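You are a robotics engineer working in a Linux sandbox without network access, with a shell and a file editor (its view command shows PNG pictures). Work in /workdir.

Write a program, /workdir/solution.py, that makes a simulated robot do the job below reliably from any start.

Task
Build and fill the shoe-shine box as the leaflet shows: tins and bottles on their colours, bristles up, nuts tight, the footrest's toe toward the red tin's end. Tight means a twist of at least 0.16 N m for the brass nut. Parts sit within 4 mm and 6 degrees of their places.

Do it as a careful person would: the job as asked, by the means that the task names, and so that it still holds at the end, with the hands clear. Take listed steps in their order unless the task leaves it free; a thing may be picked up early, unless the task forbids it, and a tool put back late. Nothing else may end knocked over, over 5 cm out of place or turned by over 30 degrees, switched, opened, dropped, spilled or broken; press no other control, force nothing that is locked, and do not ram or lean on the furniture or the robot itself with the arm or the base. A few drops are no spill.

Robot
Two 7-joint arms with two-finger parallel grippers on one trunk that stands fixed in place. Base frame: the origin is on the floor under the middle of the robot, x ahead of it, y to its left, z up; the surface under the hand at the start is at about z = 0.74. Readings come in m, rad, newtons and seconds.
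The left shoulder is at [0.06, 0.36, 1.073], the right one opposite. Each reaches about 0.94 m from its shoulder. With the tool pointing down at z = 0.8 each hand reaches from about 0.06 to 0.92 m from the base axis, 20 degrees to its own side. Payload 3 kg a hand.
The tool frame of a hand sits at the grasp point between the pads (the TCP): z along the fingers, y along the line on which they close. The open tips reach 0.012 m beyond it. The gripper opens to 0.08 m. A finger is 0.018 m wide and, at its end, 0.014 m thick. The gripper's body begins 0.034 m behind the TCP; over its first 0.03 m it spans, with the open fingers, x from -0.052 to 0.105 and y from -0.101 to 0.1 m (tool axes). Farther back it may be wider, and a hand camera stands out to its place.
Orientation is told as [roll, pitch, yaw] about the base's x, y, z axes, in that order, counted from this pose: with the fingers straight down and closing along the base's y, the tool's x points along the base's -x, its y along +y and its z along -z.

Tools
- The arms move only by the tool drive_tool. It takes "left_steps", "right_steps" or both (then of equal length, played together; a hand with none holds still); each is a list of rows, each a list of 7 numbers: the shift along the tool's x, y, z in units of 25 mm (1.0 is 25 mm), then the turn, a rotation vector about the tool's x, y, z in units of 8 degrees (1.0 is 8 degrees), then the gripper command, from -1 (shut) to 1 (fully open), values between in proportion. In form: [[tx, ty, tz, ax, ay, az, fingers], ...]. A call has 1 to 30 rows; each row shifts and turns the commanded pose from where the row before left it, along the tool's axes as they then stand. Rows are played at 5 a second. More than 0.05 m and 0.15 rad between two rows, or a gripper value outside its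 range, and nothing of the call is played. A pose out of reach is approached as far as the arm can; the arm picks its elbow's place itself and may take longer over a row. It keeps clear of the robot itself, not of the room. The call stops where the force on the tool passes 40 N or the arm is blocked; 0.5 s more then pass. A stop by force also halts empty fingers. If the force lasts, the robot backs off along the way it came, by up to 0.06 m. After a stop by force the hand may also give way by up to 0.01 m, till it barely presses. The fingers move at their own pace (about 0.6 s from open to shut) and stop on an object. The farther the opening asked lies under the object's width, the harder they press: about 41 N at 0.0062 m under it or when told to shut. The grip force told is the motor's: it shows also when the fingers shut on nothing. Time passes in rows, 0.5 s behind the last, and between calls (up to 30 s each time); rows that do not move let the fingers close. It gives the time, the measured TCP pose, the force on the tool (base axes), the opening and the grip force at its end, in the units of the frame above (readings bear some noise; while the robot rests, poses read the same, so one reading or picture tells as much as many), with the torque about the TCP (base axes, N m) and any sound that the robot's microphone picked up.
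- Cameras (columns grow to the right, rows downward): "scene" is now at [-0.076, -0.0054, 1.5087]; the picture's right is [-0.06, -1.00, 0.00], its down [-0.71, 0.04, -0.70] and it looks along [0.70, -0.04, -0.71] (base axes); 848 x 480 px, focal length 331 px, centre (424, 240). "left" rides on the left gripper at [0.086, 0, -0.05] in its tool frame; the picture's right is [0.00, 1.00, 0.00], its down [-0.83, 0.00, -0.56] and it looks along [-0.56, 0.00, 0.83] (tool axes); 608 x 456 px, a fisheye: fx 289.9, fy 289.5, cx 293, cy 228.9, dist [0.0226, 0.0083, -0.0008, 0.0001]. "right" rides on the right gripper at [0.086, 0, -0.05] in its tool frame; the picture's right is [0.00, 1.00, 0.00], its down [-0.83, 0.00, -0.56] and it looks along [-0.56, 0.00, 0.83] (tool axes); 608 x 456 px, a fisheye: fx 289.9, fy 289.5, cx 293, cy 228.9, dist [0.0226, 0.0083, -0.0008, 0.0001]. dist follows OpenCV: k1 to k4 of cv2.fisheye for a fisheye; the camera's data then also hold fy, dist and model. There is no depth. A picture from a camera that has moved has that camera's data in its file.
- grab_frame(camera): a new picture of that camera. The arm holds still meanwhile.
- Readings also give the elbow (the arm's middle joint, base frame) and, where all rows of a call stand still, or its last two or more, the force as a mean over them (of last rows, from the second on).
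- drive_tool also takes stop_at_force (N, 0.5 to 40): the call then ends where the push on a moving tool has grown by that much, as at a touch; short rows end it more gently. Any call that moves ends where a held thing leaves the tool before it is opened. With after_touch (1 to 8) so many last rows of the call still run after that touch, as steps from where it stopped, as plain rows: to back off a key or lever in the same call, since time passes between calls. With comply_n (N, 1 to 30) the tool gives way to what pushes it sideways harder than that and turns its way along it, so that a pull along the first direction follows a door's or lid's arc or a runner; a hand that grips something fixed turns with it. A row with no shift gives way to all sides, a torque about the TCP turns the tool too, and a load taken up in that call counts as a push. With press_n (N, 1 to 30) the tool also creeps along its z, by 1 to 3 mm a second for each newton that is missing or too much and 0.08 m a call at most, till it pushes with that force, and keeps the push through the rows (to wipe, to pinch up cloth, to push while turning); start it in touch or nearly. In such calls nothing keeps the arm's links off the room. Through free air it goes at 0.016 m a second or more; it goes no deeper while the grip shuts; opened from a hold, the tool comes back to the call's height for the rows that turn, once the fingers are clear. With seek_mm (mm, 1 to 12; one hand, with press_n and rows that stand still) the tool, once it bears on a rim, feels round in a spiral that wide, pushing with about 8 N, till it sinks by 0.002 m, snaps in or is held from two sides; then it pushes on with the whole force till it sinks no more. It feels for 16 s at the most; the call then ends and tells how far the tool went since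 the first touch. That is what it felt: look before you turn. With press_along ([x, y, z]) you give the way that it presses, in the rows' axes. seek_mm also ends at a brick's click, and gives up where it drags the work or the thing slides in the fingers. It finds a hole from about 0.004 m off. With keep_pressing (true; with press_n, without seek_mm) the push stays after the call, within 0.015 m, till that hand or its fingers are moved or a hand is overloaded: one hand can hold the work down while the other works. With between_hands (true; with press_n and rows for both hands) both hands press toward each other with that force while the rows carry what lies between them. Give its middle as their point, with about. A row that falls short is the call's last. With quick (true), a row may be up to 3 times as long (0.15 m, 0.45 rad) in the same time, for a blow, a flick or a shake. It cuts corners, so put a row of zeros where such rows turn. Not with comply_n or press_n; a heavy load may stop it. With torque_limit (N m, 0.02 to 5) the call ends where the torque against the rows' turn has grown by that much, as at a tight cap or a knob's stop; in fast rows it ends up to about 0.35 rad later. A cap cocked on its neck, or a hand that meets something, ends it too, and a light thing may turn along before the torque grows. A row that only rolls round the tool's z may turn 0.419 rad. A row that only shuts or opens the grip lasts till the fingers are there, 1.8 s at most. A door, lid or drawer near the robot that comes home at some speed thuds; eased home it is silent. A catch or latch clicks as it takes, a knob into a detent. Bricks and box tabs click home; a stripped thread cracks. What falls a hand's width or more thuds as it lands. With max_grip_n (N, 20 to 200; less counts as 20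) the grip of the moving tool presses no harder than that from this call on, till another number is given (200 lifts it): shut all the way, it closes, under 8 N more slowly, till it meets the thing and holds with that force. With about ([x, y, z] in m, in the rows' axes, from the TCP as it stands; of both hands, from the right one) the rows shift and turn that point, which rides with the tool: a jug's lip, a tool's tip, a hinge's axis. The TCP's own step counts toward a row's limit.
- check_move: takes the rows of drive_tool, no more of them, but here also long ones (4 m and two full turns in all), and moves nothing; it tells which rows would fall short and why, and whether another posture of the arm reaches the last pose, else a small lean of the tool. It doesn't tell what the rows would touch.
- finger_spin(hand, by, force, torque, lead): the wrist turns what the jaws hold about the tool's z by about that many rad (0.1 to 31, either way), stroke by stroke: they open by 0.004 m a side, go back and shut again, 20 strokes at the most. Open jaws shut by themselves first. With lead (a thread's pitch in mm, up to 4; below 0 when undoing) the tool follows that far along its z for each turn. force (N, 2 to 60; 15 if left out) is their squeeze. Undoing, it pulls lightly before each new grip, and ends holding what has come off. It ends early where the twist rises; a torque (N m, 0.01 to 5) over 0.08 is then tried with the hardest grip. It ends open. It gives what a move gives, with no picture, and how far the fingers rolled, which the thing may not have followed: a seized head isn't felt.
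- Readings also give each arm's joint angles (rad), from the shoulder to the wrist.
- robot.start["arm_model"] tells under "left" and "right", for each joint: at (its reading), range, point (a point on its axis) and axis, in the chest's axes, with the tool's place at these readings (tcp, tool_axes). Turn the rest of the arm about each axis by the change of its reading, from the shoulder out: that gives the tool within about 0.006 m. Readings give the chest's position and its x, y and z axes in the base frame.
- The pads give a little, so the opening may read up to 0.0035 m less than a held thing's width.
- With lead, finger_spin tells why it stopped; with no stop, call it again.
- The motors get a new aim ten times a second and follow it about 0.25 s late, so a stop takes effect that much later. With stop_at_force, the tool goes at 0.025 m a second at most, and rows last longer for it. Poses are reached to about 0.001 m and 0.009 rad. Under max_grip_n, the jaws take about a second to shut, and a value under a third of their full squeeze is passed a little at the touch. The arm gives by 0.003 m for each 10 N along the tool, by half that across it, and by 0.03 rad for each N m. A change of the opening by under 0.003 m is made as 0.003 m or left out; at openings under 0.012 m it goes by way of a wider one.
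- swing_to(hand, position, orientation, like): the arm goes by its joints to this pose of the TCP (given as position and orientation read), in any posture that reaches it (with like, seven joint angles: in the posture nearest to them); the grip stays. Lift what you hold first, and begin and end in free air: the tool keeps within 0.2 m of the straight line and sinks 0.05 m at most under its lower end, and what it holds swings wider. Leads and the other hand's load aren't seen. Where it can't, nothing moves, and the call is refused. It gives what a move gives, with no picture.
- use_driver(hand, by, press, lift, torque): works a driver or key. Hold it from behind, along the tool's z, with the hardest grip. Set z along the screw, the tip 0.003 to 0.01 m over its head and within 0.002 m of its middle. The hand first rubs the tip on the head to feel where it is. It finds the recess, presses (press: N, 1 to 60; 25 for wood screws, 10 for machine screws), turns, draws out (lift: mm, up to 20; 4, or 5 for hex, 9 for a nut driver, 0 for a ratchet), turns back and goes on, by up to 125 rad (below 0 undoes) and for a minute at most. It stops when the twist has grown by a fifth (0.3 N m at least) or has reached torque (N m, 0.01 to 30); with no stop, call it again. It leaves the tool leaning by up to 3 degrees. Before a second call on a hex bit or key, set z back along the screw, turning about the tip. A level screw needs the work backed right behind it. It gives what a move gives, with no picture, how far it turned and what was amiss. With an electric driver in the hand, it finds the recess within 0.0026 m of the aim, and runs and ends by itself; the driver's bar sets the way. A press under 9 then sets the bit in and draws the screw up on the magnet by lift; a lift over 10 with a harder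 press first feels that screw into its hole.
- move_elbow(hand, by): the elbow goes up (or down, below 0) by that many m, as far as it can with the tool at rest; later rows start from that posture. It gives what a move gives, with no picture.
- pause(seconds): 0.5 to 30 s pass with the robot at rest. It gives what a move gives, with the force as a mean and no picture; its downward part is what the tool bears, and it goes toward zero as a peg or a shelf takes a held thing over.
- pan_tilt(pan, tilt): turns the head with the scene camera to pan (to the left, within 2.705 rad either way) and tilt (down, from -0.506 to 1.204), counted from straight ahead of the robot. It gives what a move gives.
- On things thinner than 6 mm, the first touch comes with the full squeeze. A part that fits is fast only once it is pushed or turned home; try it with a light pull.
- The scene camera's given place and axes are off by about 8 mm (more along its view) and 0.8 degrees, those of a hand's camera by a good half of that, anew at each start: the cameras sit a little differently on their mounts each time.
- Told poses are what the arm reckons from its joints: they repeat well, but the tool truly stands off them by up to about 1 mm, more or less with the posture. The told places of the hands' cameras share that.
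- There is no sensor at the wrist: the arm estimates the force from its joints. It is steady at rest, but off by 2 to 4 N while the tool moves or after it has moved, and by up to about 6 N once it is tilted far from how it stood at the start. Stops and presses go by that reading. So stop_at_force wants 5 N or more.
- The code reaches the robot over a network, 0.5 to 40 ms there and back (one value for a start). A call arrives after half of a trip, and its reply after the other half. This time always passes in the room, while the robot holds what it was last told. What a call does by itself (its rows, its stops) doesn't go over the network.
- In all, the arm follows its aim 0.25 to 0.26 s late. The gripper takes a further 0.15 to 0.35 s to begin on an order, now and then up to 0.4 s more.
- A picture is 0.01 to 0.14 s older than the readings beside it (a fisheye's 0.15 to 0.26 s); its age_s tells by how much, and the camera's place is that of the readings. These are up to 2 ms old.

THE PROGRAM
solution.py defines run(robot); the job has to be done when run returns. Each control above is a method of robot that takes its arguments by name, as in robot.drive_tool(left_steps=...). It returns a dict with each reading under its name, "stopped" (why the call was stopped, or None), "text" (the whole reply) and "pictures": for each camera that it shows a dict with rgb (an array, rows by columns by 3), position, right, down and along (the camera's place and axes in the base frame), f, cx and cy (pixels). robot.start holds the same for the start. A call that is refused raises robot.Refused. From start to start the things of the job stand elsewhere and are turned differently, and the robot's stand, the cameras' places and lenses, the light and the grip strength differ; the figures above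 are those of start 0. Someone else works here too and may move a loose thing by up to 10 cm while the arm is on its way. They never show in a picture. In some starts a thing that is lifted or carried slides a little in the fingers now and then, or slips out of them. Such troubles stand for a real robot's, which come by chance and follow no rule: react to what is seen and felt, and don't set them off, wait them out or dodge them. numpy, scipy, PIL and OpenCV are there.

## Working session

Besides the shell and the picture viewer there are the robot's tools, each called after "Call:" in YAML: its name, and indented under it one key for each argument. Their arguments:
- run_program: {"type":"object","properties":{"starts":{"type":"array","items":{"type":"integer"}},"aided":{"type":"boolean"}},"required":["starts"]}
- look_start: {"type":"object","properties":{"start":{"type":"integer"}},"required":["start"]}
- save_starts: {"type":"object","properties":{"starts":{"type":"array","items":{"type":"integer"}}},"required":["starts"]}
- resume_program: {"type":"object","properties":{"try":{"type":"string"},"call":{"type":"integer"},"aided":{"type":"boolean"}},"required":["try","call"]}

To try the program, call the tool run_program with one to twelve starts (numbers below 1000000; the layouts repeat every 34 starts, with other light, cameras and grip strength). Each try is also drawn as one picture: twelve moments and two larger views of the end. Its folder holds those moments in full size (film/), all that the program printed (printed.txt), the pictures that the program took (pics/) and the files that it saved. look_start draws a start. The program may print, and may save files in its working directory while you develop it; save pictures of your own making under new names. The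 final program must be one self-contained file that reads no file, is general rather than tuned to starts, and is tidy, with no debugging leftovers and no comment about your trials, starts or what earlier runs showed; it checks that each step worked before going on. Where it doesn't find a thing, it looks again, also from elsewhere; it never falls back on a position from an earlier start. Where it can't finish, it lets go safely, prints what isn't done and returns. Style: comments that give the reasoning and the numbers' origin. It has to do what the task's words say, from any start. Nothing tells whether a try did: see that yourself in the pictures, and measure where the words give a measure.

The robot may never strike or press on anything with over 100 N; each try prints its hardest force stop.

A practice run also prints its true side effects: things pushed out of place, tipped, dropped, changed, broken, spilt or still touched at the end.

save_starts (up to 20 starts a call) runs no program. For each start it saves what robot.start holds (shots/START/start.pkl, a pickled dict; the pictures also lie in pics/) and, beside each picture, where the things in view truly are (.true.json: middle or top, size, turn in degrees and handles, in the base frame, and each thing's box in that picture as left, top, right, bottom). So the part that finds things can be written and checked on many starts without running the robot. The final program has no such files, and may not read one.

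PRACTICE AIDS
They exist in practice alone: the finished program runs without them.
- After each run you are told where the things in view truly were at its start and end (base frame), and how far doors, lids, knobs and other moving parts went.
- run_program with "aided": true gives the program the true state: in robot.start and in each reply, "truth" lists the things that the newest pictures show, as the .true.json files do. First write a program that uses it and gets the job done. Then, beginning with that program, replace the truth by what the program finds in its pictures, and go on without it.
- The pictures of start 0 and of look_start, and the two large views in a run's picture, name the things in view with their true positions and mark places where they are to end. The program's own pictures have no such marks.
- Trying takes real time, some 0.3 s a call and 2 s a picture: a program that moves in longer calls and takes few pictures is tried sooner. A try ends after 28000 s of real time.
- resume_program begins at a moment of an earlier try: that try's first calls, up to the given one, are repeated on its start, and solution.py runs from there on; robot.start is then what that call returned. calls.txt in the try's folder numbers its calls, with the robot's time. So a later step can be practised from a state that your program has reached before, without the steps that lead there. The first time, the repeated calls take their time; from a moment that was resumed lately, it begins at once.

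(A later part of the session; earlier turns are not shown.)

View /workdir/runs/030_start124/film.png

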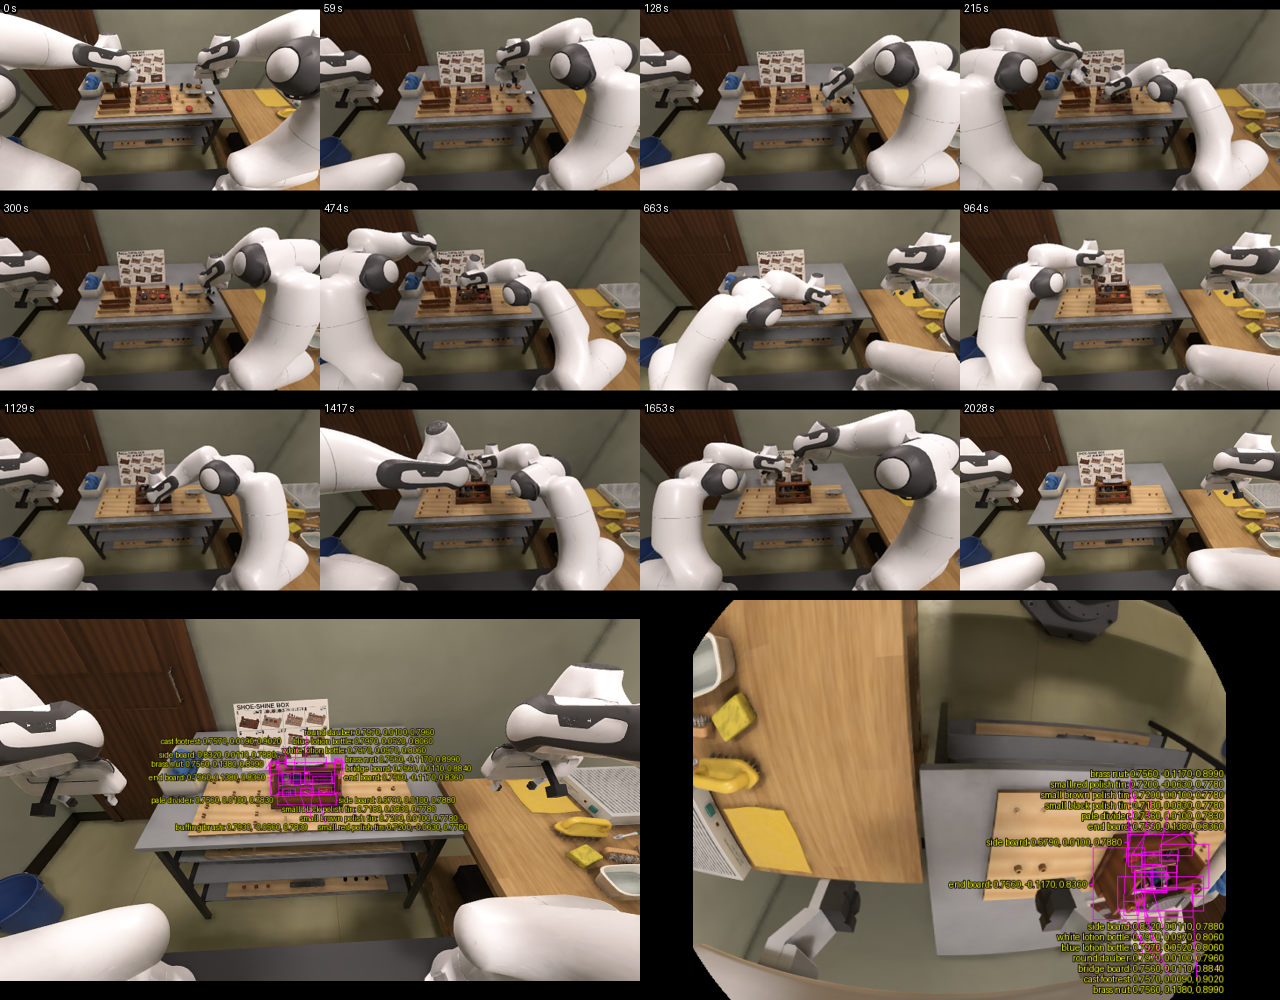

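```bash
cd /workdir/dev; cp -r src src_030; for s in 124 132 127; do echo == $s; grep -n -i 'TROUBLE\|NOTRAVEL\|unwind\|END\|hunt\|heard' /workdir/runs/030_start$s/log.txt | cut -c1-220; done; for s in 129 109 135 104 108 111 112 119 122; do echo == $s;  grep -n  'TROUBLE\|NOTRAVEL\|unwind\|END\|hunt\|heard' /workdir/runs/030_start$s/log.txt | cut -c1-200; done
```

```text
== 124
1:   7   11.5  look 1 left gap 80.0 q7 2 model -0 bend 33 q56 [-3. 34.] elb [-100.   59.   39.] miss 0.5 0.2
2:  10   15.4  look 2 left gap 80.0 q7 67 model 69 bend 60 q56 [12. 62.] elb [-108.   40.  -15.] miss 0.7 0.2
3:  13   19.2  look 3 left gap 80.0 q7 2 model -0 bend 90 q56 [-4. 90.] elb [-84.  55. -59.] miss 0.6 0.2
4:  16   23.1  look 4 left gap 80.0 q7 -62 model -69 bend 60 q56 [-19.  63.] elb [-85.  83. -17.] miss 0.6 0.3
6:  20   34.7  look 5 right gap 80.0 q7 5 model -0 bend 35 q56 [-7. 35.] elb [-90. -74.  33.] miss 0.4 0.4
7:  23   38.6  look 6 right gap 80.0 q7 -61 model -69 bend 62 q56 [-23.  66.] elb [-74. -94. -29.] miss 0.7 0.4
8:  26   42.5  look 7 right gap 80.0 q7 3 model -0 bend 90 q56 [-6. 90.] elb [-79. -64. -59.] miss 0.6 0.2
9:  29   46.3  look 8 right gap 80.0 q7 68 model 69 bend 61 q56 [10. 63.] elb [-101.  -49.  -24.] miss 0.5 0.2
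11:  32   60.1  look 9 right gap 80.0 q7 10 model 10 bend 70 q56 [ 2. 70.] elb [-129.  -27.   21.] miss 0.4 0.2
12:  35   64.3  look 10 right gap 80.0 q7 -5 model -4 bend 69 q56 [ 0. 69.] elb [-134.   14.   26.] miss 0.6 0.2
13:  38   68.2  look 11 right gap 80.0 q7 -5 model -4 bend 60 q56 [ 2. 60.] elb [-112.   13.  -28.] miss 0.8 0.3
14:  41   72.2  look 12 right gap 80.0 q7 9 model 9 bend 61 q56 [ 1. 61.] elb [-109.  -17.  -34.] miss 0.3 0.3
27:  44  106.8   look 13 right gap 80.0 q7 -33 model -37 bend 54 q56 [-15.  56.] elb [-92. -48.  47.] miss 0.4 0.4
28:  47  112.3   look 14 right gap 80.0 q7 -112 model -120 bend 65 q56 [-28.  75.] elb [-66. -76.  31.] miss 0.8 0.1
29:  51  121.4   look 15 right gap 80.0 q7 63 model 60 bend 31 q56 [-23.  34.] elb [-105.  -34.   75.] miss 0.4 0.4
33:  54  128.6   look 16 right gap 61.9 q7 -34 model -41 bend 29 q56 [-9. 29.] elb [-70. -39.  78.] miss 0.5 0.2
39:  62  149.4    look 17 right gap 50.7 q7 -37 model -45 bend 49 q56 [-15.  50.] elb [-50. -65. -36.] miss 0.2 0.3
41:  64  150.8    look 18 left gap 80.0 q7 -68 model -64 bend 36 q56 [37. 49.] elb [-116.   23.   21.] miss 0.6 0.3
47:  72  161.7   look 19 right gap 57.8 q7 -38 model -46 bend 51 q56 [-14.  52.] elb [-56. -67. -36.] miss 0.3 0.0
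49:  74  163.2   look 20 left gap 80.0 q7 -68 model -64 bend 36 q56 [37. 49.] elb [-116.   23.   21.] miss 0.6 0.3
53:  78  176.9   look 21 right gap 61.7 q7 -28 model -31 bend 44 q56 [-1. 44.] elb [-70.  -8. -67.] miss 1.0 0.2
60:  87  199.7    look 22 right gap 50.7 q7 -6 model -12 bend 37 q56 [-9. 38.] elb [-46. -55. -39.] miss 0.8 0.3
62:  89  201.1    look 23 left gap 80.0 q7 -104 model -100 bend 41 q56 [36. 56.] elb [-113.    3.    5.] miss 0.9 0.2
68: 102  219.2   look 24 right gap 57.8 q7 -7 model -13 bend 40 q56 [-8. 40.] elb [-52. -58. -34.] miss 0.8 0.0
70: 104  220.7   look 25 left gap 80.0 q7 -104 model -100 bend 41 q56 [36. 56.] elb [-112.    4.    5.] miss 1.0 0.2
74: 108  234.0   look 26 right gap 61.7 q7 -118 model -129 bend 34 q56 [-38.  41.] elb [-59. -54. -69.] miss 0.8 0.2
80: 118  258.4    look 27 right gap 50.9 q7 -101 model -111 bend 40 q56 [-43.  50.] elb [-24. -80. -82.] miss 0.6 0.1
82: 120  259.8    look 28 left gap 80.0 q7 -173 model -170 bend 39 q56 [46. 71.] elb [-87.  -9. -46.] miss 1.2 0.6
88: 133  277.8   look 29 right gap 57.8 q7 -98 model -109 bend 39 q56 [-43.  49.] elb [-23. -85. -65.] miss 0.4 0.0
90: 135  279.2   look 30 left gap 80.0 q7 -174 model -170 bend 39 q56 [47. 72.] elb [-87. -13. -46.] miss 0.9 0.6
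94: 140  295.1   look 31 right gap 79.8 q7 -49 model -53 bend 53 q56 [-17.  56.] elb [-98. -11.  23.] miss 1.1 0.2
95: 143  300.6   look 32 right gap 79.8 q7 38 model 39 bend 29 q56 [-14.  31.] elb [-102.   20.   53.] miss 1.7 0.2
96: 147  308.9   look 33 right gap 79.8 q7 -110 model -116 bend 76 q56 [-21.  88.] elb [-81. -27. -39.] miss 1.7 0.2
100: 150  317.5   look 34 right gap 37.6 q7 -56 model -56 bend 41 q56 [19. 45.] elb [-70.   6.  41.] miss 1.4 0.2
103: 153  322.5    look 35 right gap 79.8 q7 -51 model -53 bend 54 q56 [-16.  58.] elb [-104.   -9.   20.] miss 1.0 0.1
104: 156  327.9    look 36 right gap 79.8 q7 39 model 40 bend 30 q56 [-15.  32.] elb [-110.   16.   54.] miss 0.7 0.3
105: 160  336.3    look 37 right gap 79.8 q7 -112 model -117 bend 76 q56 [-21.  91.] elb [-82. -23. -57.] miss 1.2 0.2
114: 163  347.2   look 38 right gap 37.0 q7 -28 model -27 bend 26 q56 [ 2. 26.] elb [-63.  20.  84.] miss 1.3 0.3
118: 172  369.8    look 39 right gap 27.4 q7 -63 model -68 bend 65 q56 [-15.  66.] elb [ -62.  -45. -138.] miss 2.5 0.4
120: 174  371.2    look 40 left gap 80.0 q7 -70 model -64 bend 22 q56 [37. 30.] elb [-110.   21.   21.] miss 0.8 0.8
126: 187  389.3   look 41 right gap 33.3 q7 -63 model -67 bend 66 q56 [-14.  67.] elb [ -63.  -47. -134.] miss 0.6 0.0
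128: 189  390.7   look 42 left gap 80.0 q7 -70 model -64 bend 22 q56 [37. 30.] elb [-110.   21.   21.] miss 0.8 0.8
132: 193  402.5   look 43 right gap 25.3 q7 -75 model -86 bend 29 q56 [ 4. 32.] elb [-62. -72.  18.] miss 0.7 0.4
138: 202  422.9    look 44 right gap 15.2 q7 -26 model -31 bend 37 q56 [-2. 38.] elb [-53. -46. -96.] miss 0.8 0.3
140: 204  424.3    look 45 left gap 80.0 q7 -69 model -65 bend 46 q56 [33. 61.] elb [-112.    7.  -25.] miss 0.9 1.0
146: 216  441.0   look 46 right gap 21.3 q7 -26 model -32 bend 35 q56 [-2. 35.] elb [-55. -50. -71.] miss 0.4 0.0
148: 218  442.4   look 47 left gap 80.0 q7 -69 model -65 bend 46 q56 [33. 61.] elb [-112.    7.  -25.] miss 0.8 1.0
152: 222  455.0   look 48 right gap 31.2 q7 -73 model -84 bend 37 q56 [ 4. 42.] elb [-74. -58. -50.] miss 1.1 0.2
157: 230  475.0    look 49 right gap 21.1 q7 -1 model -5 bend 32 q56 [-6. 32.] elb [ -53.  -44. -100.] miss 1.0 0.4
159: 232  476.4    look 50 left gap 80.0 q7 -72 model -68 bend 48 q56 [33. 63.] elb [-115.   -2.  -24.] miss 2.1 0.3
165: 244  493.2   look 51 right gap 27.2 q7 -1 model -5 bend 29 q56 [-6. 29.] elb [-56. -47. -70.] miss 0.7 0.0
167: 246  494.6   look 52 left gap 80.0 q7 -72 model -68 bend 48 q56 [33. 63.] elb [-115.   -2.  -24.] miss 1.8 0.4
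171: 250  509.6   look 53 right gap 80.0 q7 -78 model -83 bend 49 q56 [-23.  54.] elb [-85. -17. -25.] miss 1.4 0.3
172: 253  515.8   look 54 right gap 80.0 q7 28 model 34 bend 38 q56 [-4. 39.] elb [-80.  37. -14.] miss 1.4 0.4
173: 256  522.1   look 55 right gap 80.0 q7 -92 model -100 bend 35 q56 [14. 42.] elb [-94. -28. -14.] miss 2.0 0.3
177: 260  533.1   look 56 right gap 31.4 q7 56 model 56 bend 46 q56 [36. 87.] elb [ -62.   23. -132.] miss 2.1 0.3
180: 262  537.0   TROUBLE carry the fingers met something on their way to the white bottle
182: 265  542.9  hunt white bottle 0.2700
184: 269  553.4    look 57 right gap 79.8 q7 -81 model -87 bend 57 q56 [-26.  63.] elb [-108.  -27.  -40.] miss 1.7 0.5
185: 272  559.6    look 58 right gap 79.8 q7 35 model 34 bend 43 q56 [-14.  45.] elb [-115.    9.    2.] miss 2.0 0.2
186: 275  565.9    look 59 right gap 79.8 q7 -96 model -102 bend 41 q56 [19. 51.] elb [-111.    0.  -10.] miss 1.9 0.6
192: 278  574.0   look 60 right gap 79.8 q7 -78 model -84 bend 49 q56 [-26.  54.] elb [-85. -25. -25.] miss 1.3 0.2
193: 281  580.3   look 61 right gap 79.8 q7 30 model 33 bend 39 q56 [-8. 40.] elb [-81.  25. -13.] miss 1.2 0.3
194: 284  586.5   look 62 right gap 79.8 q7 -89 model -101 bend 35 q56 [ 9. 42.] elb [-100.  -42.  -20.] miss 1.7 0.5
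198: 288  597.6   look 63 right gap 38.0 q7 56 model 56 bend 45 q56 [34. 83.] elb [ -63.   15. -114.] miss 1.0 0.2
202: 298  622.9    look 64 right gap 27.0 q7 -108 model -128 bend 27 q56 [10. 36.] elb [ -53. -150.   34.] miss 2.1 0.5
204: 300  624.3    look 65 left gap 80.0 q7 -131 model -132 bend 53 q56 [23. 68.] elb [-79.  59. -67.] miss 3.9 0.6
209: 313  642.8   look 66 right gap 33.8 q7 -111 model -131 bend 30 q56 [ 9. 40.] elb [ -62. -146.   32.] miss 0.2 0.2
211: 315  644.2   look 67 left gap 80.0 q7 -131 model -132 bend 53 q56 [22. 68.] elb [-78.  59. -67.] miss 4.1 0.6
216: 320  657.9   look 68 left gap 37.4 q7 -47 model -42 bend 47 q56 [11. 48.] elb [-68.  39. -34.] miss 4.1 0.4
221: 330  682.3    look 69 left gap 27.4 q7 -80 model -76 bend 60 q56 [14. 61.] elb [ -78.    7. -100.] miss 0.5 0.2
223: 332  683.7    look 70 right gap 79.6 q7 -22 model -23 bend 22 q56 [22. 26.] elb [-103.  -66.   14.] miss 1.1 0.3
228: 339  693.7   look 71 left gap 33.3 q7 -80 model -77 bend 60 q56 [13. 61.] elb [-81.   8. -96.] miss 0.9 0.2
230: 341  695.1   look 72 right gap 79.6 q7 -22 model -23 bend 22 q56 [22. 26.] elb [-103.  -66.   14.] miss 1.1 0.3
234: 346  709.4   look 73 left gap 15.4 q7 -104 model -96 bend 28 q56 [25. 31.] elb [-80. -18.  81.] miss 0.8 0.3
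240: 354  729.5    look 74 left gap 5.3 q7 -70 model -68 bend 54 q56 [15. 56.] elb [-72.  23. -97.] miss 2.3 0.4
242: 356  730.9    look 75 right gap 79.6 q7 -57 model -52 bend 28 q56 [52. 56.] elb [-108.  -10.   37.] miss 1.1 0.4
246: 361  737.9     look 76 left gap 5.3 q7 -69 model -66 bend 54 q56 [15. 56.] elb [ -69.   18. -107.] miss 0.4 0.1
248: 363  739.2     look 77 right gap 79.6 q7 -57 model -52 bend 28 q56 [52. 56.] elb [-107.  -10.   37.] miss 1.0 0.4
253: 369  747.6   look 78 left gap 12.3 q7 -69 model -66 bend 57 q56 [14. 58.] elb [-75.  21. -98.] miss 0.4 0.0
255: 371  749.0   look 79 right gap 79.6 q7 -57 model -52 bend 28 q56 [52. 56.] elb [-107.  -10.   37.] miss 1.0 0.4
259: 376  765.4   look 80 right gap 15.6 q7 -71 model -72 bend 27 q56 [25. 34.] elb [-44. -46. -62.] miss 2.5 0.5
264: 386  790.0    look 81 right gap 5.3 q7 -87 model -87 bend 48 q56 [23. 62.] elb [ -73.  -21. -137.] miss 1.3 0.3
266: 388  791.4    look 82 left gap 80.0 q7 52 model 49 bend 22 q56 [-27.  27.] elb [-91.  60.   5.] miss 2.0 0.4
270: 396  802.9     look 83 right gap 5.3 q7 -88 model -89 bend 46 q56 [23. 59.] elb [ -70.  -20. -134.] miss 0.3 0.2
272: 398  804.3     look 84 left gap 80.0 q7 52 model 49 bend 22 q56 [-27.  27.] elb [-91.  60.   5.] miss 2.2 0.4
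276: 404  815.7   look 85 right gap 12.3 q7 -90 model -91 bend 46 q56 [23. 59.] elb [ -71.  -21. -120.] miss 1.0 0.2
278: 406  817.1   look 86 left gap 80.0 q7 52 model 49 bend 22 q56 [-27.  27.] elb [-91.  60.   5.] miss 2.3 0.4
282: 411  834.1   look 87 left gap 15.4 q7 -89 model -101 bend 38 q56 [-8. 39.] elb [-78.  58.  27.] miss 1.6 0.5
284: 411  834.1   refit end board  0.74 d[-0.3  0.1  0. ] a0.2 
287: 419  855.1    look 88 left gap 6.1 q7 -60 model -73 bend 40 q56 [-12.  41.] elb [-49.  91.  -6.] miss 1.7 0.4
289: 421  856.4    look 89 right gap 79.6 q7 6 model 2 bend 7 q56 [-6.  7.] elb [-116.  -77.   61.] miss 1.5 0.4
293: 428  866.4     look 90 left gap 6.1 q7 -60 model -74 bend 37 q56 [-13.  39.] elb [-37.  88.  -7.] miss 0.6 0.0
295: 430  867.7     look 91 right gap 79.6 q7 6 model 2 bend 7 q56 [-6.  7.] elb [-116.  -77.   61.] miss 1.5 0.4
300: 436  878.1   look 92 left gap 12.0 q7 -61 model -74 bend 39 q56 [-12.  40.] elb [-46.  90.  -3.] miss 1.0 0.1
302: 438  879.5   look 93 right gap 79.6 q7 6 model 2 bend 7 q56 [-6.  7.] elb [-116.  -77.   61.] miss 1.4 0.4
305: 438  879.5  carry end board left c1.3 g[-45.   0.  96.] l-10 place
306: 442  892.1   look 94 left gap 22.0 q7 -85 model -95 bend 51 q56 [-7. 53.] elb [-93.  54. -24.] miss 0.9 0.2
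307: 442  892.1   refit end board  0.73 d[-0.4  0.6  0.4] a0.6 
308: 442  892.1   refit end board  0.75 d[-0.2  0.3  0. ] a0.1 
309: 448  902.5   set_down left [   0.1 -128.     0.3] t0.1 y-0.1 P:end board
311: 453  917.0    look 95 left gap 12.0 q7 43 model 40 bend 60 q56 [-13.  61.] elb [ -60.   61. -116.] miss 0.7 0.2
313: 455  918.3    look 96 right gap 79.6 q7 -104 model -100 bend 55 q56 [33. 75.] elb [-125.   19.  -49.] miss 0.8 0.4
315: 455  918.3    hold end board 2 0.65 [0.4 0.6 0.8] [ 0.1 -0.   0.2] before  after 
317: 460  925.5     look 97 left gap 12.0 q7 43 model 40 bend 57 q56 [-13.  58.] elb [ -56.   59. -111.] miss 0.4 0.2
319: 462  926.8     look 98 right gap 79.6 q7 -104 model -100 bend 55 q56 [33. 75.] elb [-125.   19.  -49.] miss 0.8 0.4
321: 462  926.8     hold end board 2 0.57 [0.  0.4 0.2] [-0.1  0.   0. ] before  after 
324: 468  937.1   look 99 left gap 18.1 q7 44 model 41 bend 57 q56 [-13.  58.] elb [ -59.   62. -102.] miss 1.1 0.0
326: 470  938.5   look 100 right gap 79.6 q7 -104 model -100 bend 55 q56 [33. 75.] elb [-125.   19.  -49.] miss 0.7 0.4
328: 470  938.5   refit end board P 0.62 d[-0.4 -0.1 -0.3] a0.3 
329: 470  938.5  carry end board left c1.1 g[30.  0. 96.] l-0 place
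330: 474  952.2   look 101 left gap 22.0 q7 -82 model -88 bend 68 q56 [-17.  70.] elb [ -82.   29. -123.] miss 1.1 0.3
331: 474  952.2   refit end board  0.76 d[0.2 0.1 0.1] a0.2 
332: 478  959.6   set_down left [  0.3 127.8  -0.2] t0.2 y0.1 P:end board
334: 483  973.9    look 102 left gap 12.0 q7 20 model 17 bend 64 q56 [-7. 64.] elb [-83.  42. -78.] miss 1.6 0.4
336: 485  975.2    look 103 right gap 79.6 q7 -82 model -81 bend 50 q56 [27. 64.] elb [-108.  -38.  -74.] miss 2.2 0.6
338: 485  975.2    hold end board 2 0.70 [0.  0.8 0.9] [-0.  -0.2  0. ] before  after 
340: 491  983.7     look 104 left gap 12.0 q7 20 model 17 bend 61 q56 [-7. 62.] elb [-77.  41. -75.] miss 0.4 0.1
342: 493  985.0     look 105 right gap 79.6 q7 -82 model -81 bend 50 q56 [27. 64.] elb [-108.  -38.  -74.] miss 2.0 0.6
344: 493  985.0     hold end board 2 0.63 [0.  0.3 0. ] [-0.  -0.1 -0. ] before  after 
346: 499  995.9   look 106 left gap 18.1 q7 20 model 17 bend 64 q56 [-7. 64.] elb [-81.  41. -78.] miss 0.5 0.1
348: 501  997.2   look 107 right gap 79.6 q7 -82 model -81 bend 50 q56 [27. 64.] elb [-108.  -38.  -74.] miss 2.0 0.6
350: 501  997.2   refit end board P 0.70 d[-0.  -0.3  0.5] a0.3 
352: 506 1013.0   look 108 left gap 46.0 q7 -45 model -59 bend 38 q56 [-21.  40.] elb [-31.  94.  29.] miss 0.6 0.1
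356: 511 1021.2    TROUBLE set_down the left arm was stopped: stopped in row 3 (left hand): the held thing left the tool; the commanded pose is now the measured one
357: 512 1022.7   TROUBLE carry the left arm was stopped: stopped in row 3 (left hand): the held thing left the tool; the commanded pose is now the measured one
359: 515 1028.6  hunt bridge 0.2700
361: 518 1032.5    look 109 left gap 79.6 q7 -38 model -47 bend 67 q56 [-26.  74.] elb [-54. 108. -28.] miss 0.9 0.1
362: 521 1037.8    look 110 left gap 79.6 q7 -130 model -142 bend 79 q56 [-30.  86.] elb [-40. 111. -79.] miss 0.4 0.3
363: 525 1046.8    look 111 left gap 79.6 q7 54 model 47 bend 31 q56 [-21.  34.] elb [-92.  99.  50.] miss 0.2 0.2
368: 528 1066.4   look 112 left gap 45.6 q7 -42 model -58 bend 38 q56 [-25.  41.] elb [-25. 105.  25.] miss 0.6 0.3
371: 532 1074.2   TROUBLE carry the bridge did not come up with the hand
373: 535 1080.0  hunt bridge 0.2700
375: 538 1084.0    look 113 left gap 80.0 q7 -37 model -47 bend 67 q56 [-27.  74.] elb [-50. 113. -30.] miss 0.4 0.4
376: 541 1089.3    look 114 left gap 80.0 q7 -129 model -143 bend 79 q56 [-32.  87.] elb [-36. 115. -81.] miss 0.5 0.1
377: 545 1098.3    look 115 left gap 80.0 q7 55 model 47 bend 31 q56 [-23.  33.] elb [-90. 103.  50.] miss 1.1 0.3
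382: 551 1126.8   look 116 right gap 45.6 q7 -50 model -58 bend 40 q56 [-12.  41.] elb [-45. -72.  25.] miss 1.9 0.4
< truncated lines 140-441 >
... elb [-77.   5.  38.] miss 1.9 0.2
91: 122  262.8    look 29 right gap 79.6 q7 -70 model -63 bend 28 q56 [44. 42.] elb [-139.  -29.   58.] miss 1.1 0.5
97: 131  275.1   look 30 left gap 57.6 q7 -48 model -42 bend 40 q56 [ 8. 41.] elb [-85.  13.  36.] miss 0.8 0.0
99: 133  276.4   look 31 right gap 79.6 q7 -70 model -63 bend 28 q56 [44. 42.] elb [-139.  -29.   58.] miss 1.1 0.4
103: 137  290.1   look 32 right gap 37.0 q7 -98 model -90 bend 43 q56 [14. 44.] elb [-72.  40.   1.] miss 2.6 0.6
109: 145  310.2    look 33 right gap 27.4 q7 -71 model -65 bend 45 q56 [11. 45.] elb [-76.  -4. -14.] miss 1.3 0.7
111: 147  311.5    look 34 left gap 79.4 q7 -80 model -65 bend 14 q56 [54. 28.] elb [-141.    1.   59.] miss 0.9 0.2
117: 160  329.2   look 35 right gap 33.3 q7 -69 model -63 bend 49 q56 [ 9. 50.] elb [-83.  -7. -17.] miss 0.5 0.5
119: 162  330.6   look 36 left gap 79.4 q7 -80 model -65 bend 14 q56 [54. 28.] elb [-141.    1.   59.] miss 1.1 0.2
123: 166  344.6   look 37 right gap 25.3 q7 -13 model -5 bend 34 q56 [ 9. 35.] elb [-92.  56. 116.] miss 2.6 0.6
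128: 176  368.3    look 38 right gap 15.2 q7 -59 model -53 bend 61 q56 [ 6. 62.] elb [-83. -14. -64.] miss 0.8 0.3
130: 178  369.6    look 39 left gap 79.4 q7 -67 model -56 bend 26 q56 [67. 66.] elb [-125.  -65.   60.] miss 1.3 0.4
136: 187  381.9    look 40 right gap 15.4 q7 -59 model -53 bend 60 q56 [ 6. 61.] elb [-84. -12. -65.] miss 0.4 0.2
138: 189  383.3    look 41 left gap 79.4 q7 -67 model -56 bend 26 q56 [67. 66.] elb [-125.  -65.   59.] miss 1.4 0.4
144: 202  401.1   look 42 right gap 21.3 q7 -58 model -52 bend 63 q56 [ 4. 65.] elb [-87. -20. -71.] miss 0.8 0.1
146: 204  402.4   look 43 left gap 79.4 q7 -67 model -56 bend 26 q56 [67. 66.] elb [-125.  -64.   60.] miss 1.4 0.4
150: 208  414.3   look 44 right gap 37.2 q7 -54 model -44 bend 31 q56 [14. 32.] elb [-100.   16.   77.] miss 0.5 0.4
153: 214  425.8      * drive_tool {} {'stopped': 'stopped in row 13 (right hand): the held thing left the tool; the commanded pose is now the measured one', "right joints allow a turn about the tool's z of": [3.316, -2.9
154: 214  425.8    TROUBLE set_down the right arm was stopped: stopped in row 13 (right hand): the held thing left the tool; the commanded pose is now the measured one
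155: 215  427.3   TROUBLE carry the right arm was stopped: stopped in row 13 (right hand): the held thing left the tool; the commanded pose is now the measured one
157: 218  433.1  hunt blue bottle 0.2700
159: 221  437.2    look 45 right gap 80.0 q7 -58 model -53 bend 64 q56 [-4. 66.] elb [-115.  -36.  -14.] miss 0.6 0.2
160: 224  442.8    look 46 right gap 80.0 q7 31 model 36 bend 29 q56 [-2. 30.] elb [-134.  -44.   51.] miss 0.7 0.3
161: 228  451.9    look 47 right gap 80.0 q7 -137 model -138 bend 67 q56 [-19.  86.] elb [-78. -50. -67.] miss 0.2 0.1
168: 232  467.9   look 48 right gap 38.0 q7 -6 model 7 bend 40 q56 [20. 42.] elb [-111.   24.   37.] miss 0.4 0.1
172: 240  485.9    look 49 right gap 27.0 q7 -48 model -42 bend 58 q56 [13. 59.] elb [-81. -17. -74.] miss 0.9 0.2
174: 242  487.2    look 50 left gap 79.4 q7 -86 model -75 bend 21 q56 [48. 34.] elb [-159.   -5.   61.] miss 2.0 0.4
180: 253  502.4   look 51 right gap 34.0 q7 -47 model -42 bend 60 q56 [11. 61.] elb [-83. -23. -74.] miss 1.4 0.0
182: 255  503.8   look 52 left gap 79.4 q7 -86 model -75 bend 21 q56 [48. 34.] elb [-160.   -6.   61.] miss 1.8 0.4
186: 259  517.9   look 53 right gap 80.0 q7 -67 model -57 bend 59 q56 [ 7. 62.] elb [-82.  62. -43.] miss 2.0 0.2
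187: 262  523.3   look 54 right gap 80.0 q7 9 model 35 bend 34 q56 [26. 38.] elb [-77. 122. -16.] miss 2.4 0.2
188: 266  532.2   look 55 right gap 80.0 q7 -142 model -139 bend 61 q56 [-15.  73.] elb [-80.  23. -44.] miss 2.7 0.4
192: 270  546.7   look 56 right gap 31.5 q7 42 model 51 bend 49 q56 [60. 89.] elb [-32.  68. -72.] miss 2.6 0.3
196: 279  572.0    look 57 right gap 21.1 q7 -110 model -109 bend 40 q56 [39. 71.] elb [ -63.  -37. -101.] miss 1.8 0.2
198: 281  573.2    look 58 left gap 79.4 q7 -128 model -120 bend 63 q56 [42. 91.] elb [-95. -29. -94.] miss 2.8 0.3
204: 291  587.0   look 59 right gap 27.9 q7 -111 model -111 bend 42 q56 [37. 75.] elb [ -66.  -35. -112.] miss 1.2 0.0
206: 293  588.3   look 60 left gap 79.4 q7 -128 model -120 bend 63 q56 [42. 91.] elb [-94. -30. -94.] miss 2.5 0.3
210: 297  601.6   look 61 right gap 16.0 q7 -39 model -34 bend 58 q56 [12. 59.] elb [-63. -49. -82.] miss 0.9 0.2
216: 305  621.0    look 62 right gap 5.3 q7 -69 model -61 bend 45 q56 [14. 46.] elb [-90.  -1.  -2.] miss 0.7 0.2
218: 307  622.3    look 63 left gap 79.4 q7 -39 model -36 bend 14 q56 [36. 19.] elb [-150.   73.   72.] miss 1.8 0.3
222: 317  636.0     look 64 right gap 5.3 q7 -72 model -63 bend 40 q56 [18. 42.] elb [-78.   5.   0.] miss 0.5 0.3
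224: 319  637.2     look 65 left gap 79.4 q7 -39 model -36 bend 14 q56 [36. 19.] elb [-149.   72.   72.] miss 1.9 0.3
229: 325  644.9   look 66 right gap 12.3 q7 -71 model -63 bend 45 q56 [15. 46.] elb [-92.  -7.   0.] miss 0.9 0.5
231: 327  646.2   look 67 left gap 79.4 q7 -39 model -36 bend 13 q56 [36. 19.] elb [-149.   72.   72.] miss 1.9 0.2
235: 331  658.4   look 68 right gap 15.4 q7 -48 model -43 bend 47 q56 [17. 49.] elb [-64. -42. -73.] miss 1.1 0.5
238: 331  658.4   refit end board  0.74 d[0.5 0.1 0.1] a0.1 
241: 340  680.7    look 69 right gap 5.5 q7 -79 model -72 bend 48 q56 [22. 52.] elb [-87.  -5. -46.] miss 2.0 0.3
243: 342  682.0    look 70 left gap 79.4 q7 -47 model -34 bend 19 q56 [50. 32.] elb [-143.   -5.   42.] miss 2.3 0.4
247: 349  691.9     look 71 right gap 5.5 q7 -80 model -72 bend 46 q56 [24. 49.] elb [-81.   2. -45.] miss 1.0 0.3
249: 351  693.1     look 72 left gap 79.4 q7 -47 model -34 bend 19 q56 [50. 32.] elb [-143.   -5.   42.] miss 2.1 0.4
254: 357  703.5   look 73 right gap 12.5 q7 -80 model -73 bend 47 q56 [23. 50.] elb [-85.  -3. -40.] miss 0.3 0.0
256: 359  704.8   look 74 left gap 79.4 q7 -47 model -34 bend 19 q56 [50. 32.] elb [-143.   -5.   42.] miss 2.2 0.4
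260: 364  720.2   look 75 left gap 15.4 q7 -121 model -103 bend 29 q56 [39. 37.] elb [-77. -82.  74.] miss 1.4 0.5
262: 364  720.2   refit end board  0.71 d[-0.9  0.2  0. ] a0.0 
265: 373  743.7    look 76 left gap 6.1 q7 -85 model -71 bend 30 q56 [33. 36.] elb [-106.  -12.   50.] miss 1.1 0.3
267: 375  745.0    look 77 right gap 80.0 q7 -188 model -179 bend 47 q56 [57. 90.] elb [-102.   29.  -46.] miss 1.0 0.2
271: 383  755.9     look 78 left gap 6.1 q7 -88 model -71 bend 26 q56 [37. 32.] elb [-93. -26.  50.] miss 0.8 0.1
273: 385  757.2     look 79 right gap 80.0 q7 -188 model -179 bend 47 q56 [57. 90.] elb [-102.   29.  -46.] miss 1.0 0.2
278: 391  767.2   look 80 left gap 12.0 q7 -87 model -72 bend 28 q56 [34. 34.] elb [-101.  -16.   54.] miss 0.9 0.1
280: 393  768.5   look 81 right gap 80.0 q7 -188 model -179 bend 47 q56 [57. 90.] elb [-102.   29.  -46.] miss 1.0 0.2
283: 393  768.5  carry end board left c0.3 g[30.  0. 96.] l-0 place
284: 398  782.6   look 82 left gap 22.0 q7 -92 model -78 bend 44 q56 [20. 46.] elb [-119.  -45.   29.] miss 0.9 0.4
285: 398  782.6   refit end board  0.59 d[ 0.6 -0.1  0.2] a0.3 
286: 402  789.7   set_down left [   0.7 -127.9   -0.2] t0.1 y-180.0 P:end board
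288: 406  802.1    look 83 left gap 12.0 q7 -144 model -139 bend 62 q56 [10. 62.] elb [-90.  41. -60.] miss 1.5 0.2
290: 408  803.4    look 84 right gap 80.0 q7 -115 model -104 bend 50 q56 [45. 73.] elb [-154.   73.    6.] miss 2.2 0.4
292: 408  803.4    hold end board 2 0.57 [-0.7  0.3  0.9] [ 0.4 -0.8  0.1] before  after 
295: 412  809.2     look 85 left gap 12.0 q7 -145 model -140 bend 57 q56 [ 9. 58.] elb [-85.  37. -52.] miss 1.0 0.7
297: 414  810.5     look 86 right gap 80.0 q7 -115 model -104 bend 50 q56 [45. 73.] elb [-154.   73.    6.] miss 2.0 0.4
299: 414  810.5     hold end board 2 0.56 [-0.3 -0.2 -0. ] [ 0.   0.1 -0.1] before  after 
301: 417  814.5    look 87 left gap 12.0 q7 -145 model -140 bend 61 q56 [ 9. 62.] elb [-89.  43. -60.] miss 1.8 0.5
303: 419  815.7    look 88 right gap 80.0 q7 -115 model -104 bend 50 q56 [45. 73.] elb [-154.   73.    6.] miss 2.1 0.4
305: 419  815.7    hold end board 2 0.60 [0.3 0.1 0.4] [0.1 0.3 0.2] before  after 
307: 426  825.4     look 89 left gap 12.0 q7 -144 model -140 bend 58 q56 [ 9. 58.] elb [-83.  40. -53.] miss 0.2 0.3
309: 428  826.6     look 90 right gap 80.0 q7 -115 model -104 bend 50 q56 [45. 73.] elb [-154.   73.    6.] miss 2.1 0.4
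311: 428  826.6     hold end board 2 0.54 [-0.2  0.  -0.1] [-0.1 -0.2 -0. ] before  after 
314: 434  837.1   look 91 left gap 18.1 q7 -144 model -140 bend 60 q56 [ 9. 60.] elb [-87.  43. -56.] miss 0.5 0.3
316: 436  838.5   look 92 right gap 80.0 q7 -115 model -104 bend 50 q56 [45. 73.] elb [-154.   72.    6.] miss 2.0 0.4
318: 436  838.5   refit end board P 0.56 d[ 0.5  0.3 -0.2] a0.7 
319: 436  838.5  carry end board left c0.2 g[30.  0. 96.] l-0 place
320: 440  851.4   look 93 left gap 22.0 q7 -103 model -89 bend 52 q56 [25. 55.] elb [-98. -73. -22.] miss 2.4 0.6
321: 440  851.4   refit end board  0.75 d[0.1 1.8 0.1] a0.1 
322: 444  858.3   set_down left [  0.5 127.3   0.2] t0.1 y0.0 P:end board
324: 449  871.2    look 94 left gap 12.0 q7 0 model 20 bend 52 q56 [33. 59.] elb [-139.  -67.  -24.] miss 1.0 0.2
326: 451  872.5    look 95 right gap 80.0 q7 -62 model -53 bend 47 q56 [55. 92.] elb [-115.   14.  -53.] miss 1.2 0.1
328: 451  872.5    hold end board 2 0.66 [-1.8  0.9  0.5] [ 0.1 -0.4  0.2] before  after 
330: 461  886.1     look 96 left gap 12.0 q7 -1 model 20 bend 49 q56 [35. 56.] elb [-130.  -73.  -20.] miss 0.6 0.1
332: 463  887.4     look 97 right gap 80.0 q7 -62 model -53 bend 47 q56 [55. 92.] elb [-115.   14.  -53.] miss 0.8 0.1
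334: 463  887.4     hold end board 2 0.61 [-0.1  0.3  0.2] [-0.1 -0.4 -0.1] before  after 
337: 469  897.5   look 98 left gap 18.1 q7 1 model 20 bend 52 q56 [32. 58.] elb [-135.  -66.  -21.] miss 0.5 0.0
339: 471  898.8   look 99 right gap 80.0 q7 -62 model -53 bend 47 q56 [55. 92.] elb [-115.   14.  -53.] miss 0.8 0.1
341: 471  898.8   refit end board P 0.71 d[-0.   0.1 -0.6] a0.2 
343: 475  912.9   look 100 right gap 46.0 q7 -65 model -50 bend 32 q56 [22. 34.] elb [-102.   -4.   59.] miss 0.6 0.3
348: 485  934.5    look 101 right gap 35.3 q7 -70 model -59 bend 59 q56 [20. 61.] elb [-124.   -5.  -37.] miss 1.9 0.4
350: 487  935.7    look 102 left gap 80.0 q7 -30 model -26 bend 30 q56 [32. 37.] elb [-220.   65.   22.] miss 1.7 0.4
352: 487  935.7    refit end board P 0.48 d[-0.1  0.1  0. ] a0.4 
353: 487  935.7    refit end board P 0.46 d[0.  0.1 0.4] a0.3 
356: 497  949.6     look 103 right gap 35.3 q7 -71 model -59 bend 55 q56 [22. 57.] elb [-118.    2.  -30.] miss 0.7 0.3
358: 499  950.9     look 104 left gap 80.0 q7 -30 model -26 bend 30 q56 [32. 37.] elb [-220.   64.   22.] miss 1.4 0.4
360: 499  950.9     refit end board P 0.20 d[0.2 0.  0. ] a0.1 
361: 499  950.9     refit end board P 0.46 d[-0.  -0.2 -0.2] a0.1 
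365: 505  960.0   look 105 right gap 42.4 q7 -69 model -59 bend 59 q56 [18. 61.] elb [-121.  -12.  -35.] miss 0.4 0.0
367: 507  961.3   look 106 left gap 80.0 q7 -30 model -26 bend 30 q56 [32. 37.] elb [-220.   64.   22.] miss 1.5 0.4
371: 511  973.9   look 107 right gap 36.5 q7 -77 model -62 bend 46 q56 [28. 49.] elb [-87.  59. -24.] miss 0.8 0.2
375: 519  993.3    look 108 right gap 26.0 q7 5 model 22 bend 52 q56 [28. 57.] elb [-146.   45.   -7.] miss 0.8 0.1
377: 521  994.6    look 109 left gap 80.0 q7 -16 model -9 bend 32 q56 [28. 37.] elb [-213.  100.    5.] miss 2.0 0.5
379: 521  994.6    refit end board P 0.51 d[-0.4 -0.2 -0.3] a0.2 
380: 521  994.6    refit end board P 0.55 d[-0.4  0.1 -0.3] a0.3 
391: 560 1207.1   look 110 right gap 41.4 q7 4 model 1 bend 54 q56 [-4. 54.] elb [-111.  -61.    9.] miss 0.7 0.3
393: 562 1208.4   look 111 left gap 80.0 q7 -15 model -8 bend 32 q56 [28. 37.] elb [-213.  100.    5.] miss 1.3 0.5
397: 566 1221.2   look 112 right gap 36.5 q7 -63 model -66 bend 19 q56 [-4. 19.] elb [-77. -15. 114.] miss 0.2 0.3
401: 576 1245.8    look 113 right gap 26.4 q7 -73 model -80 bend 71 q56 [-19.  72.] elb [ -47.  -84. -115.] miss 2.8 0.1
403: 578 1247.1    look 114 left gap 80.0 q7 -137 model -131 bend 55 q56 [35. 76.] elb [-152.  -35.  -24.] miss 2.7 0.4
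405: 578 1247.1    refit end board P None 
406: 578 1247.1    refit end board P 0.65 d[ 0.2 -0.4 -0. ] a0.3 
417: 611 1443.6   look 115 right gap 41.4 q7 -72 model -79 bend 73 q56 [-17.  74.] elb [ -50.  -82. -121.] miss 1.2 0.2
419: 613 1444.8   look 116 left gap 80.0 q7 -137 model -131 bend 55 q56 [35. 76.] elb [-152.  -35.  -23.] miss 2.8 0.4
423: 618 1460.3   look 117 right gap 59.5 q7 -81 model -87 bend 36 q56 [-9. 36.] elb [-81. -31.  52.] miss 1.7 0.4
427: 626 1480.8    look 118 right gap 50.2 q7 -51 model -58 bend 59 q56 [-14.  60.] elb [-71. -92. -30.] miss 0.3 0.1
429: 628 1482.1    look 119 left gap 80.0 q7 -64 model -61 bend 31 q56 [30. 38.] elb [-210.   53.   24.] miss 2.1 0.5
431: 628 1482.1    refit end board P 0.48 d[-0.9  0.4  0.3] a0.2 
432: 628 1482.1    refit end board P 0.56 d[-0.4  0.  -0.1] a0.2 
436: 637 1494.7     look 120 right gap 50.2 q7 -50 model -58 bend 55 q56 [-14.  56.] elb [-62. -89. -23.] miss 0.3 0.1
438: 639 1496.0     look 121 left gap 80.0 q7 -64 model -61 bend 31 q56 [30. 38.] elb [-210.   53.   24.] miss 1.7 0.5
440: 639 1496.0     refit end board P None 
441: 639 1496.0     refit end board P 0.57 d[-0.2  0.1  0. ] a0.0 
446: 645 1503.5   look 122 right gap 55.3 q7 -51 model -58 bend 61 q56 [-13.  61.] elb [-75. -94. -34.] miss 0.9 0.0
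448: 647 1504.9   look 123 left gap 80.0 q7 -64 model -61 bend 31 q56 [30. 38.] elb [-210.   53.   24.] miss 1.6 0.5
452: 651 1515.3   look 124 right gap 80.0 q7 -71 model -78 bend 69 q56 [-27.  78.] elb [ -71. -106.  -68.] miss 0.7 0.4
453: 654 1521.7   look 125 right gap 80.0 q7 47 model 43 bend 45 q56 [-15.  47.] elb [-116. -107.    6.] miss 0.3 0.1
454: 657 1527.9   look 126 right gap 80.0 q7 -77 model -81 bend 59 q56 [15. 76.] elb [-100.  -64.  -60.] miss 0.4 0.3
456: 658 1536.3  END [('red tin', 2), ('blue bottle', 3), ('white bottle', 2)] []
== 129
491: 732 1723.7  END [('black tin', 2), ('brush', 2), ('white bottle', 6), ('nut', 2)] []
== 109
504: 731 1730.2  END [('red tin', 2), ('brush', 2), ('dauber', 4), ('footrest', 4)] []
== 135
502: 752 1750.2  END [('red tin', 2), ('brush', 2), ('white bottle', 5), ('nut', 2)] []
== 104
469: 707 1663.8  END [('brown tin', 2), ('dauber', 4), ('nut', 2)] []
== 108
420: 620 1482.1  END [('nut', 2), ('footrest', 2)] []
== 111
452: 654 1560.1  END [('red tin', 2), ('white bottle', 4)] []
== 112
231: 354  694.6    NOTRAVEL left [-32.2  76.7 239.9] t150.0 y-176.6 [-43.7  93.2 241.6] t150.9 y-176.9 [10. 29. 20. 98. 14. 31. 15.]
457: 694 1605.6  END [('red tin', 2), ('white bottle', 4), ('nut', 2)] []
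== 119
407: 630 1537.2  END [('dauber', 2), ('footrest', 2)] []
== 122
480: 726 1753.6  END [('red tin', 2), ('brush', 2), ('dauber', 4), ('nut', 2)] []
```

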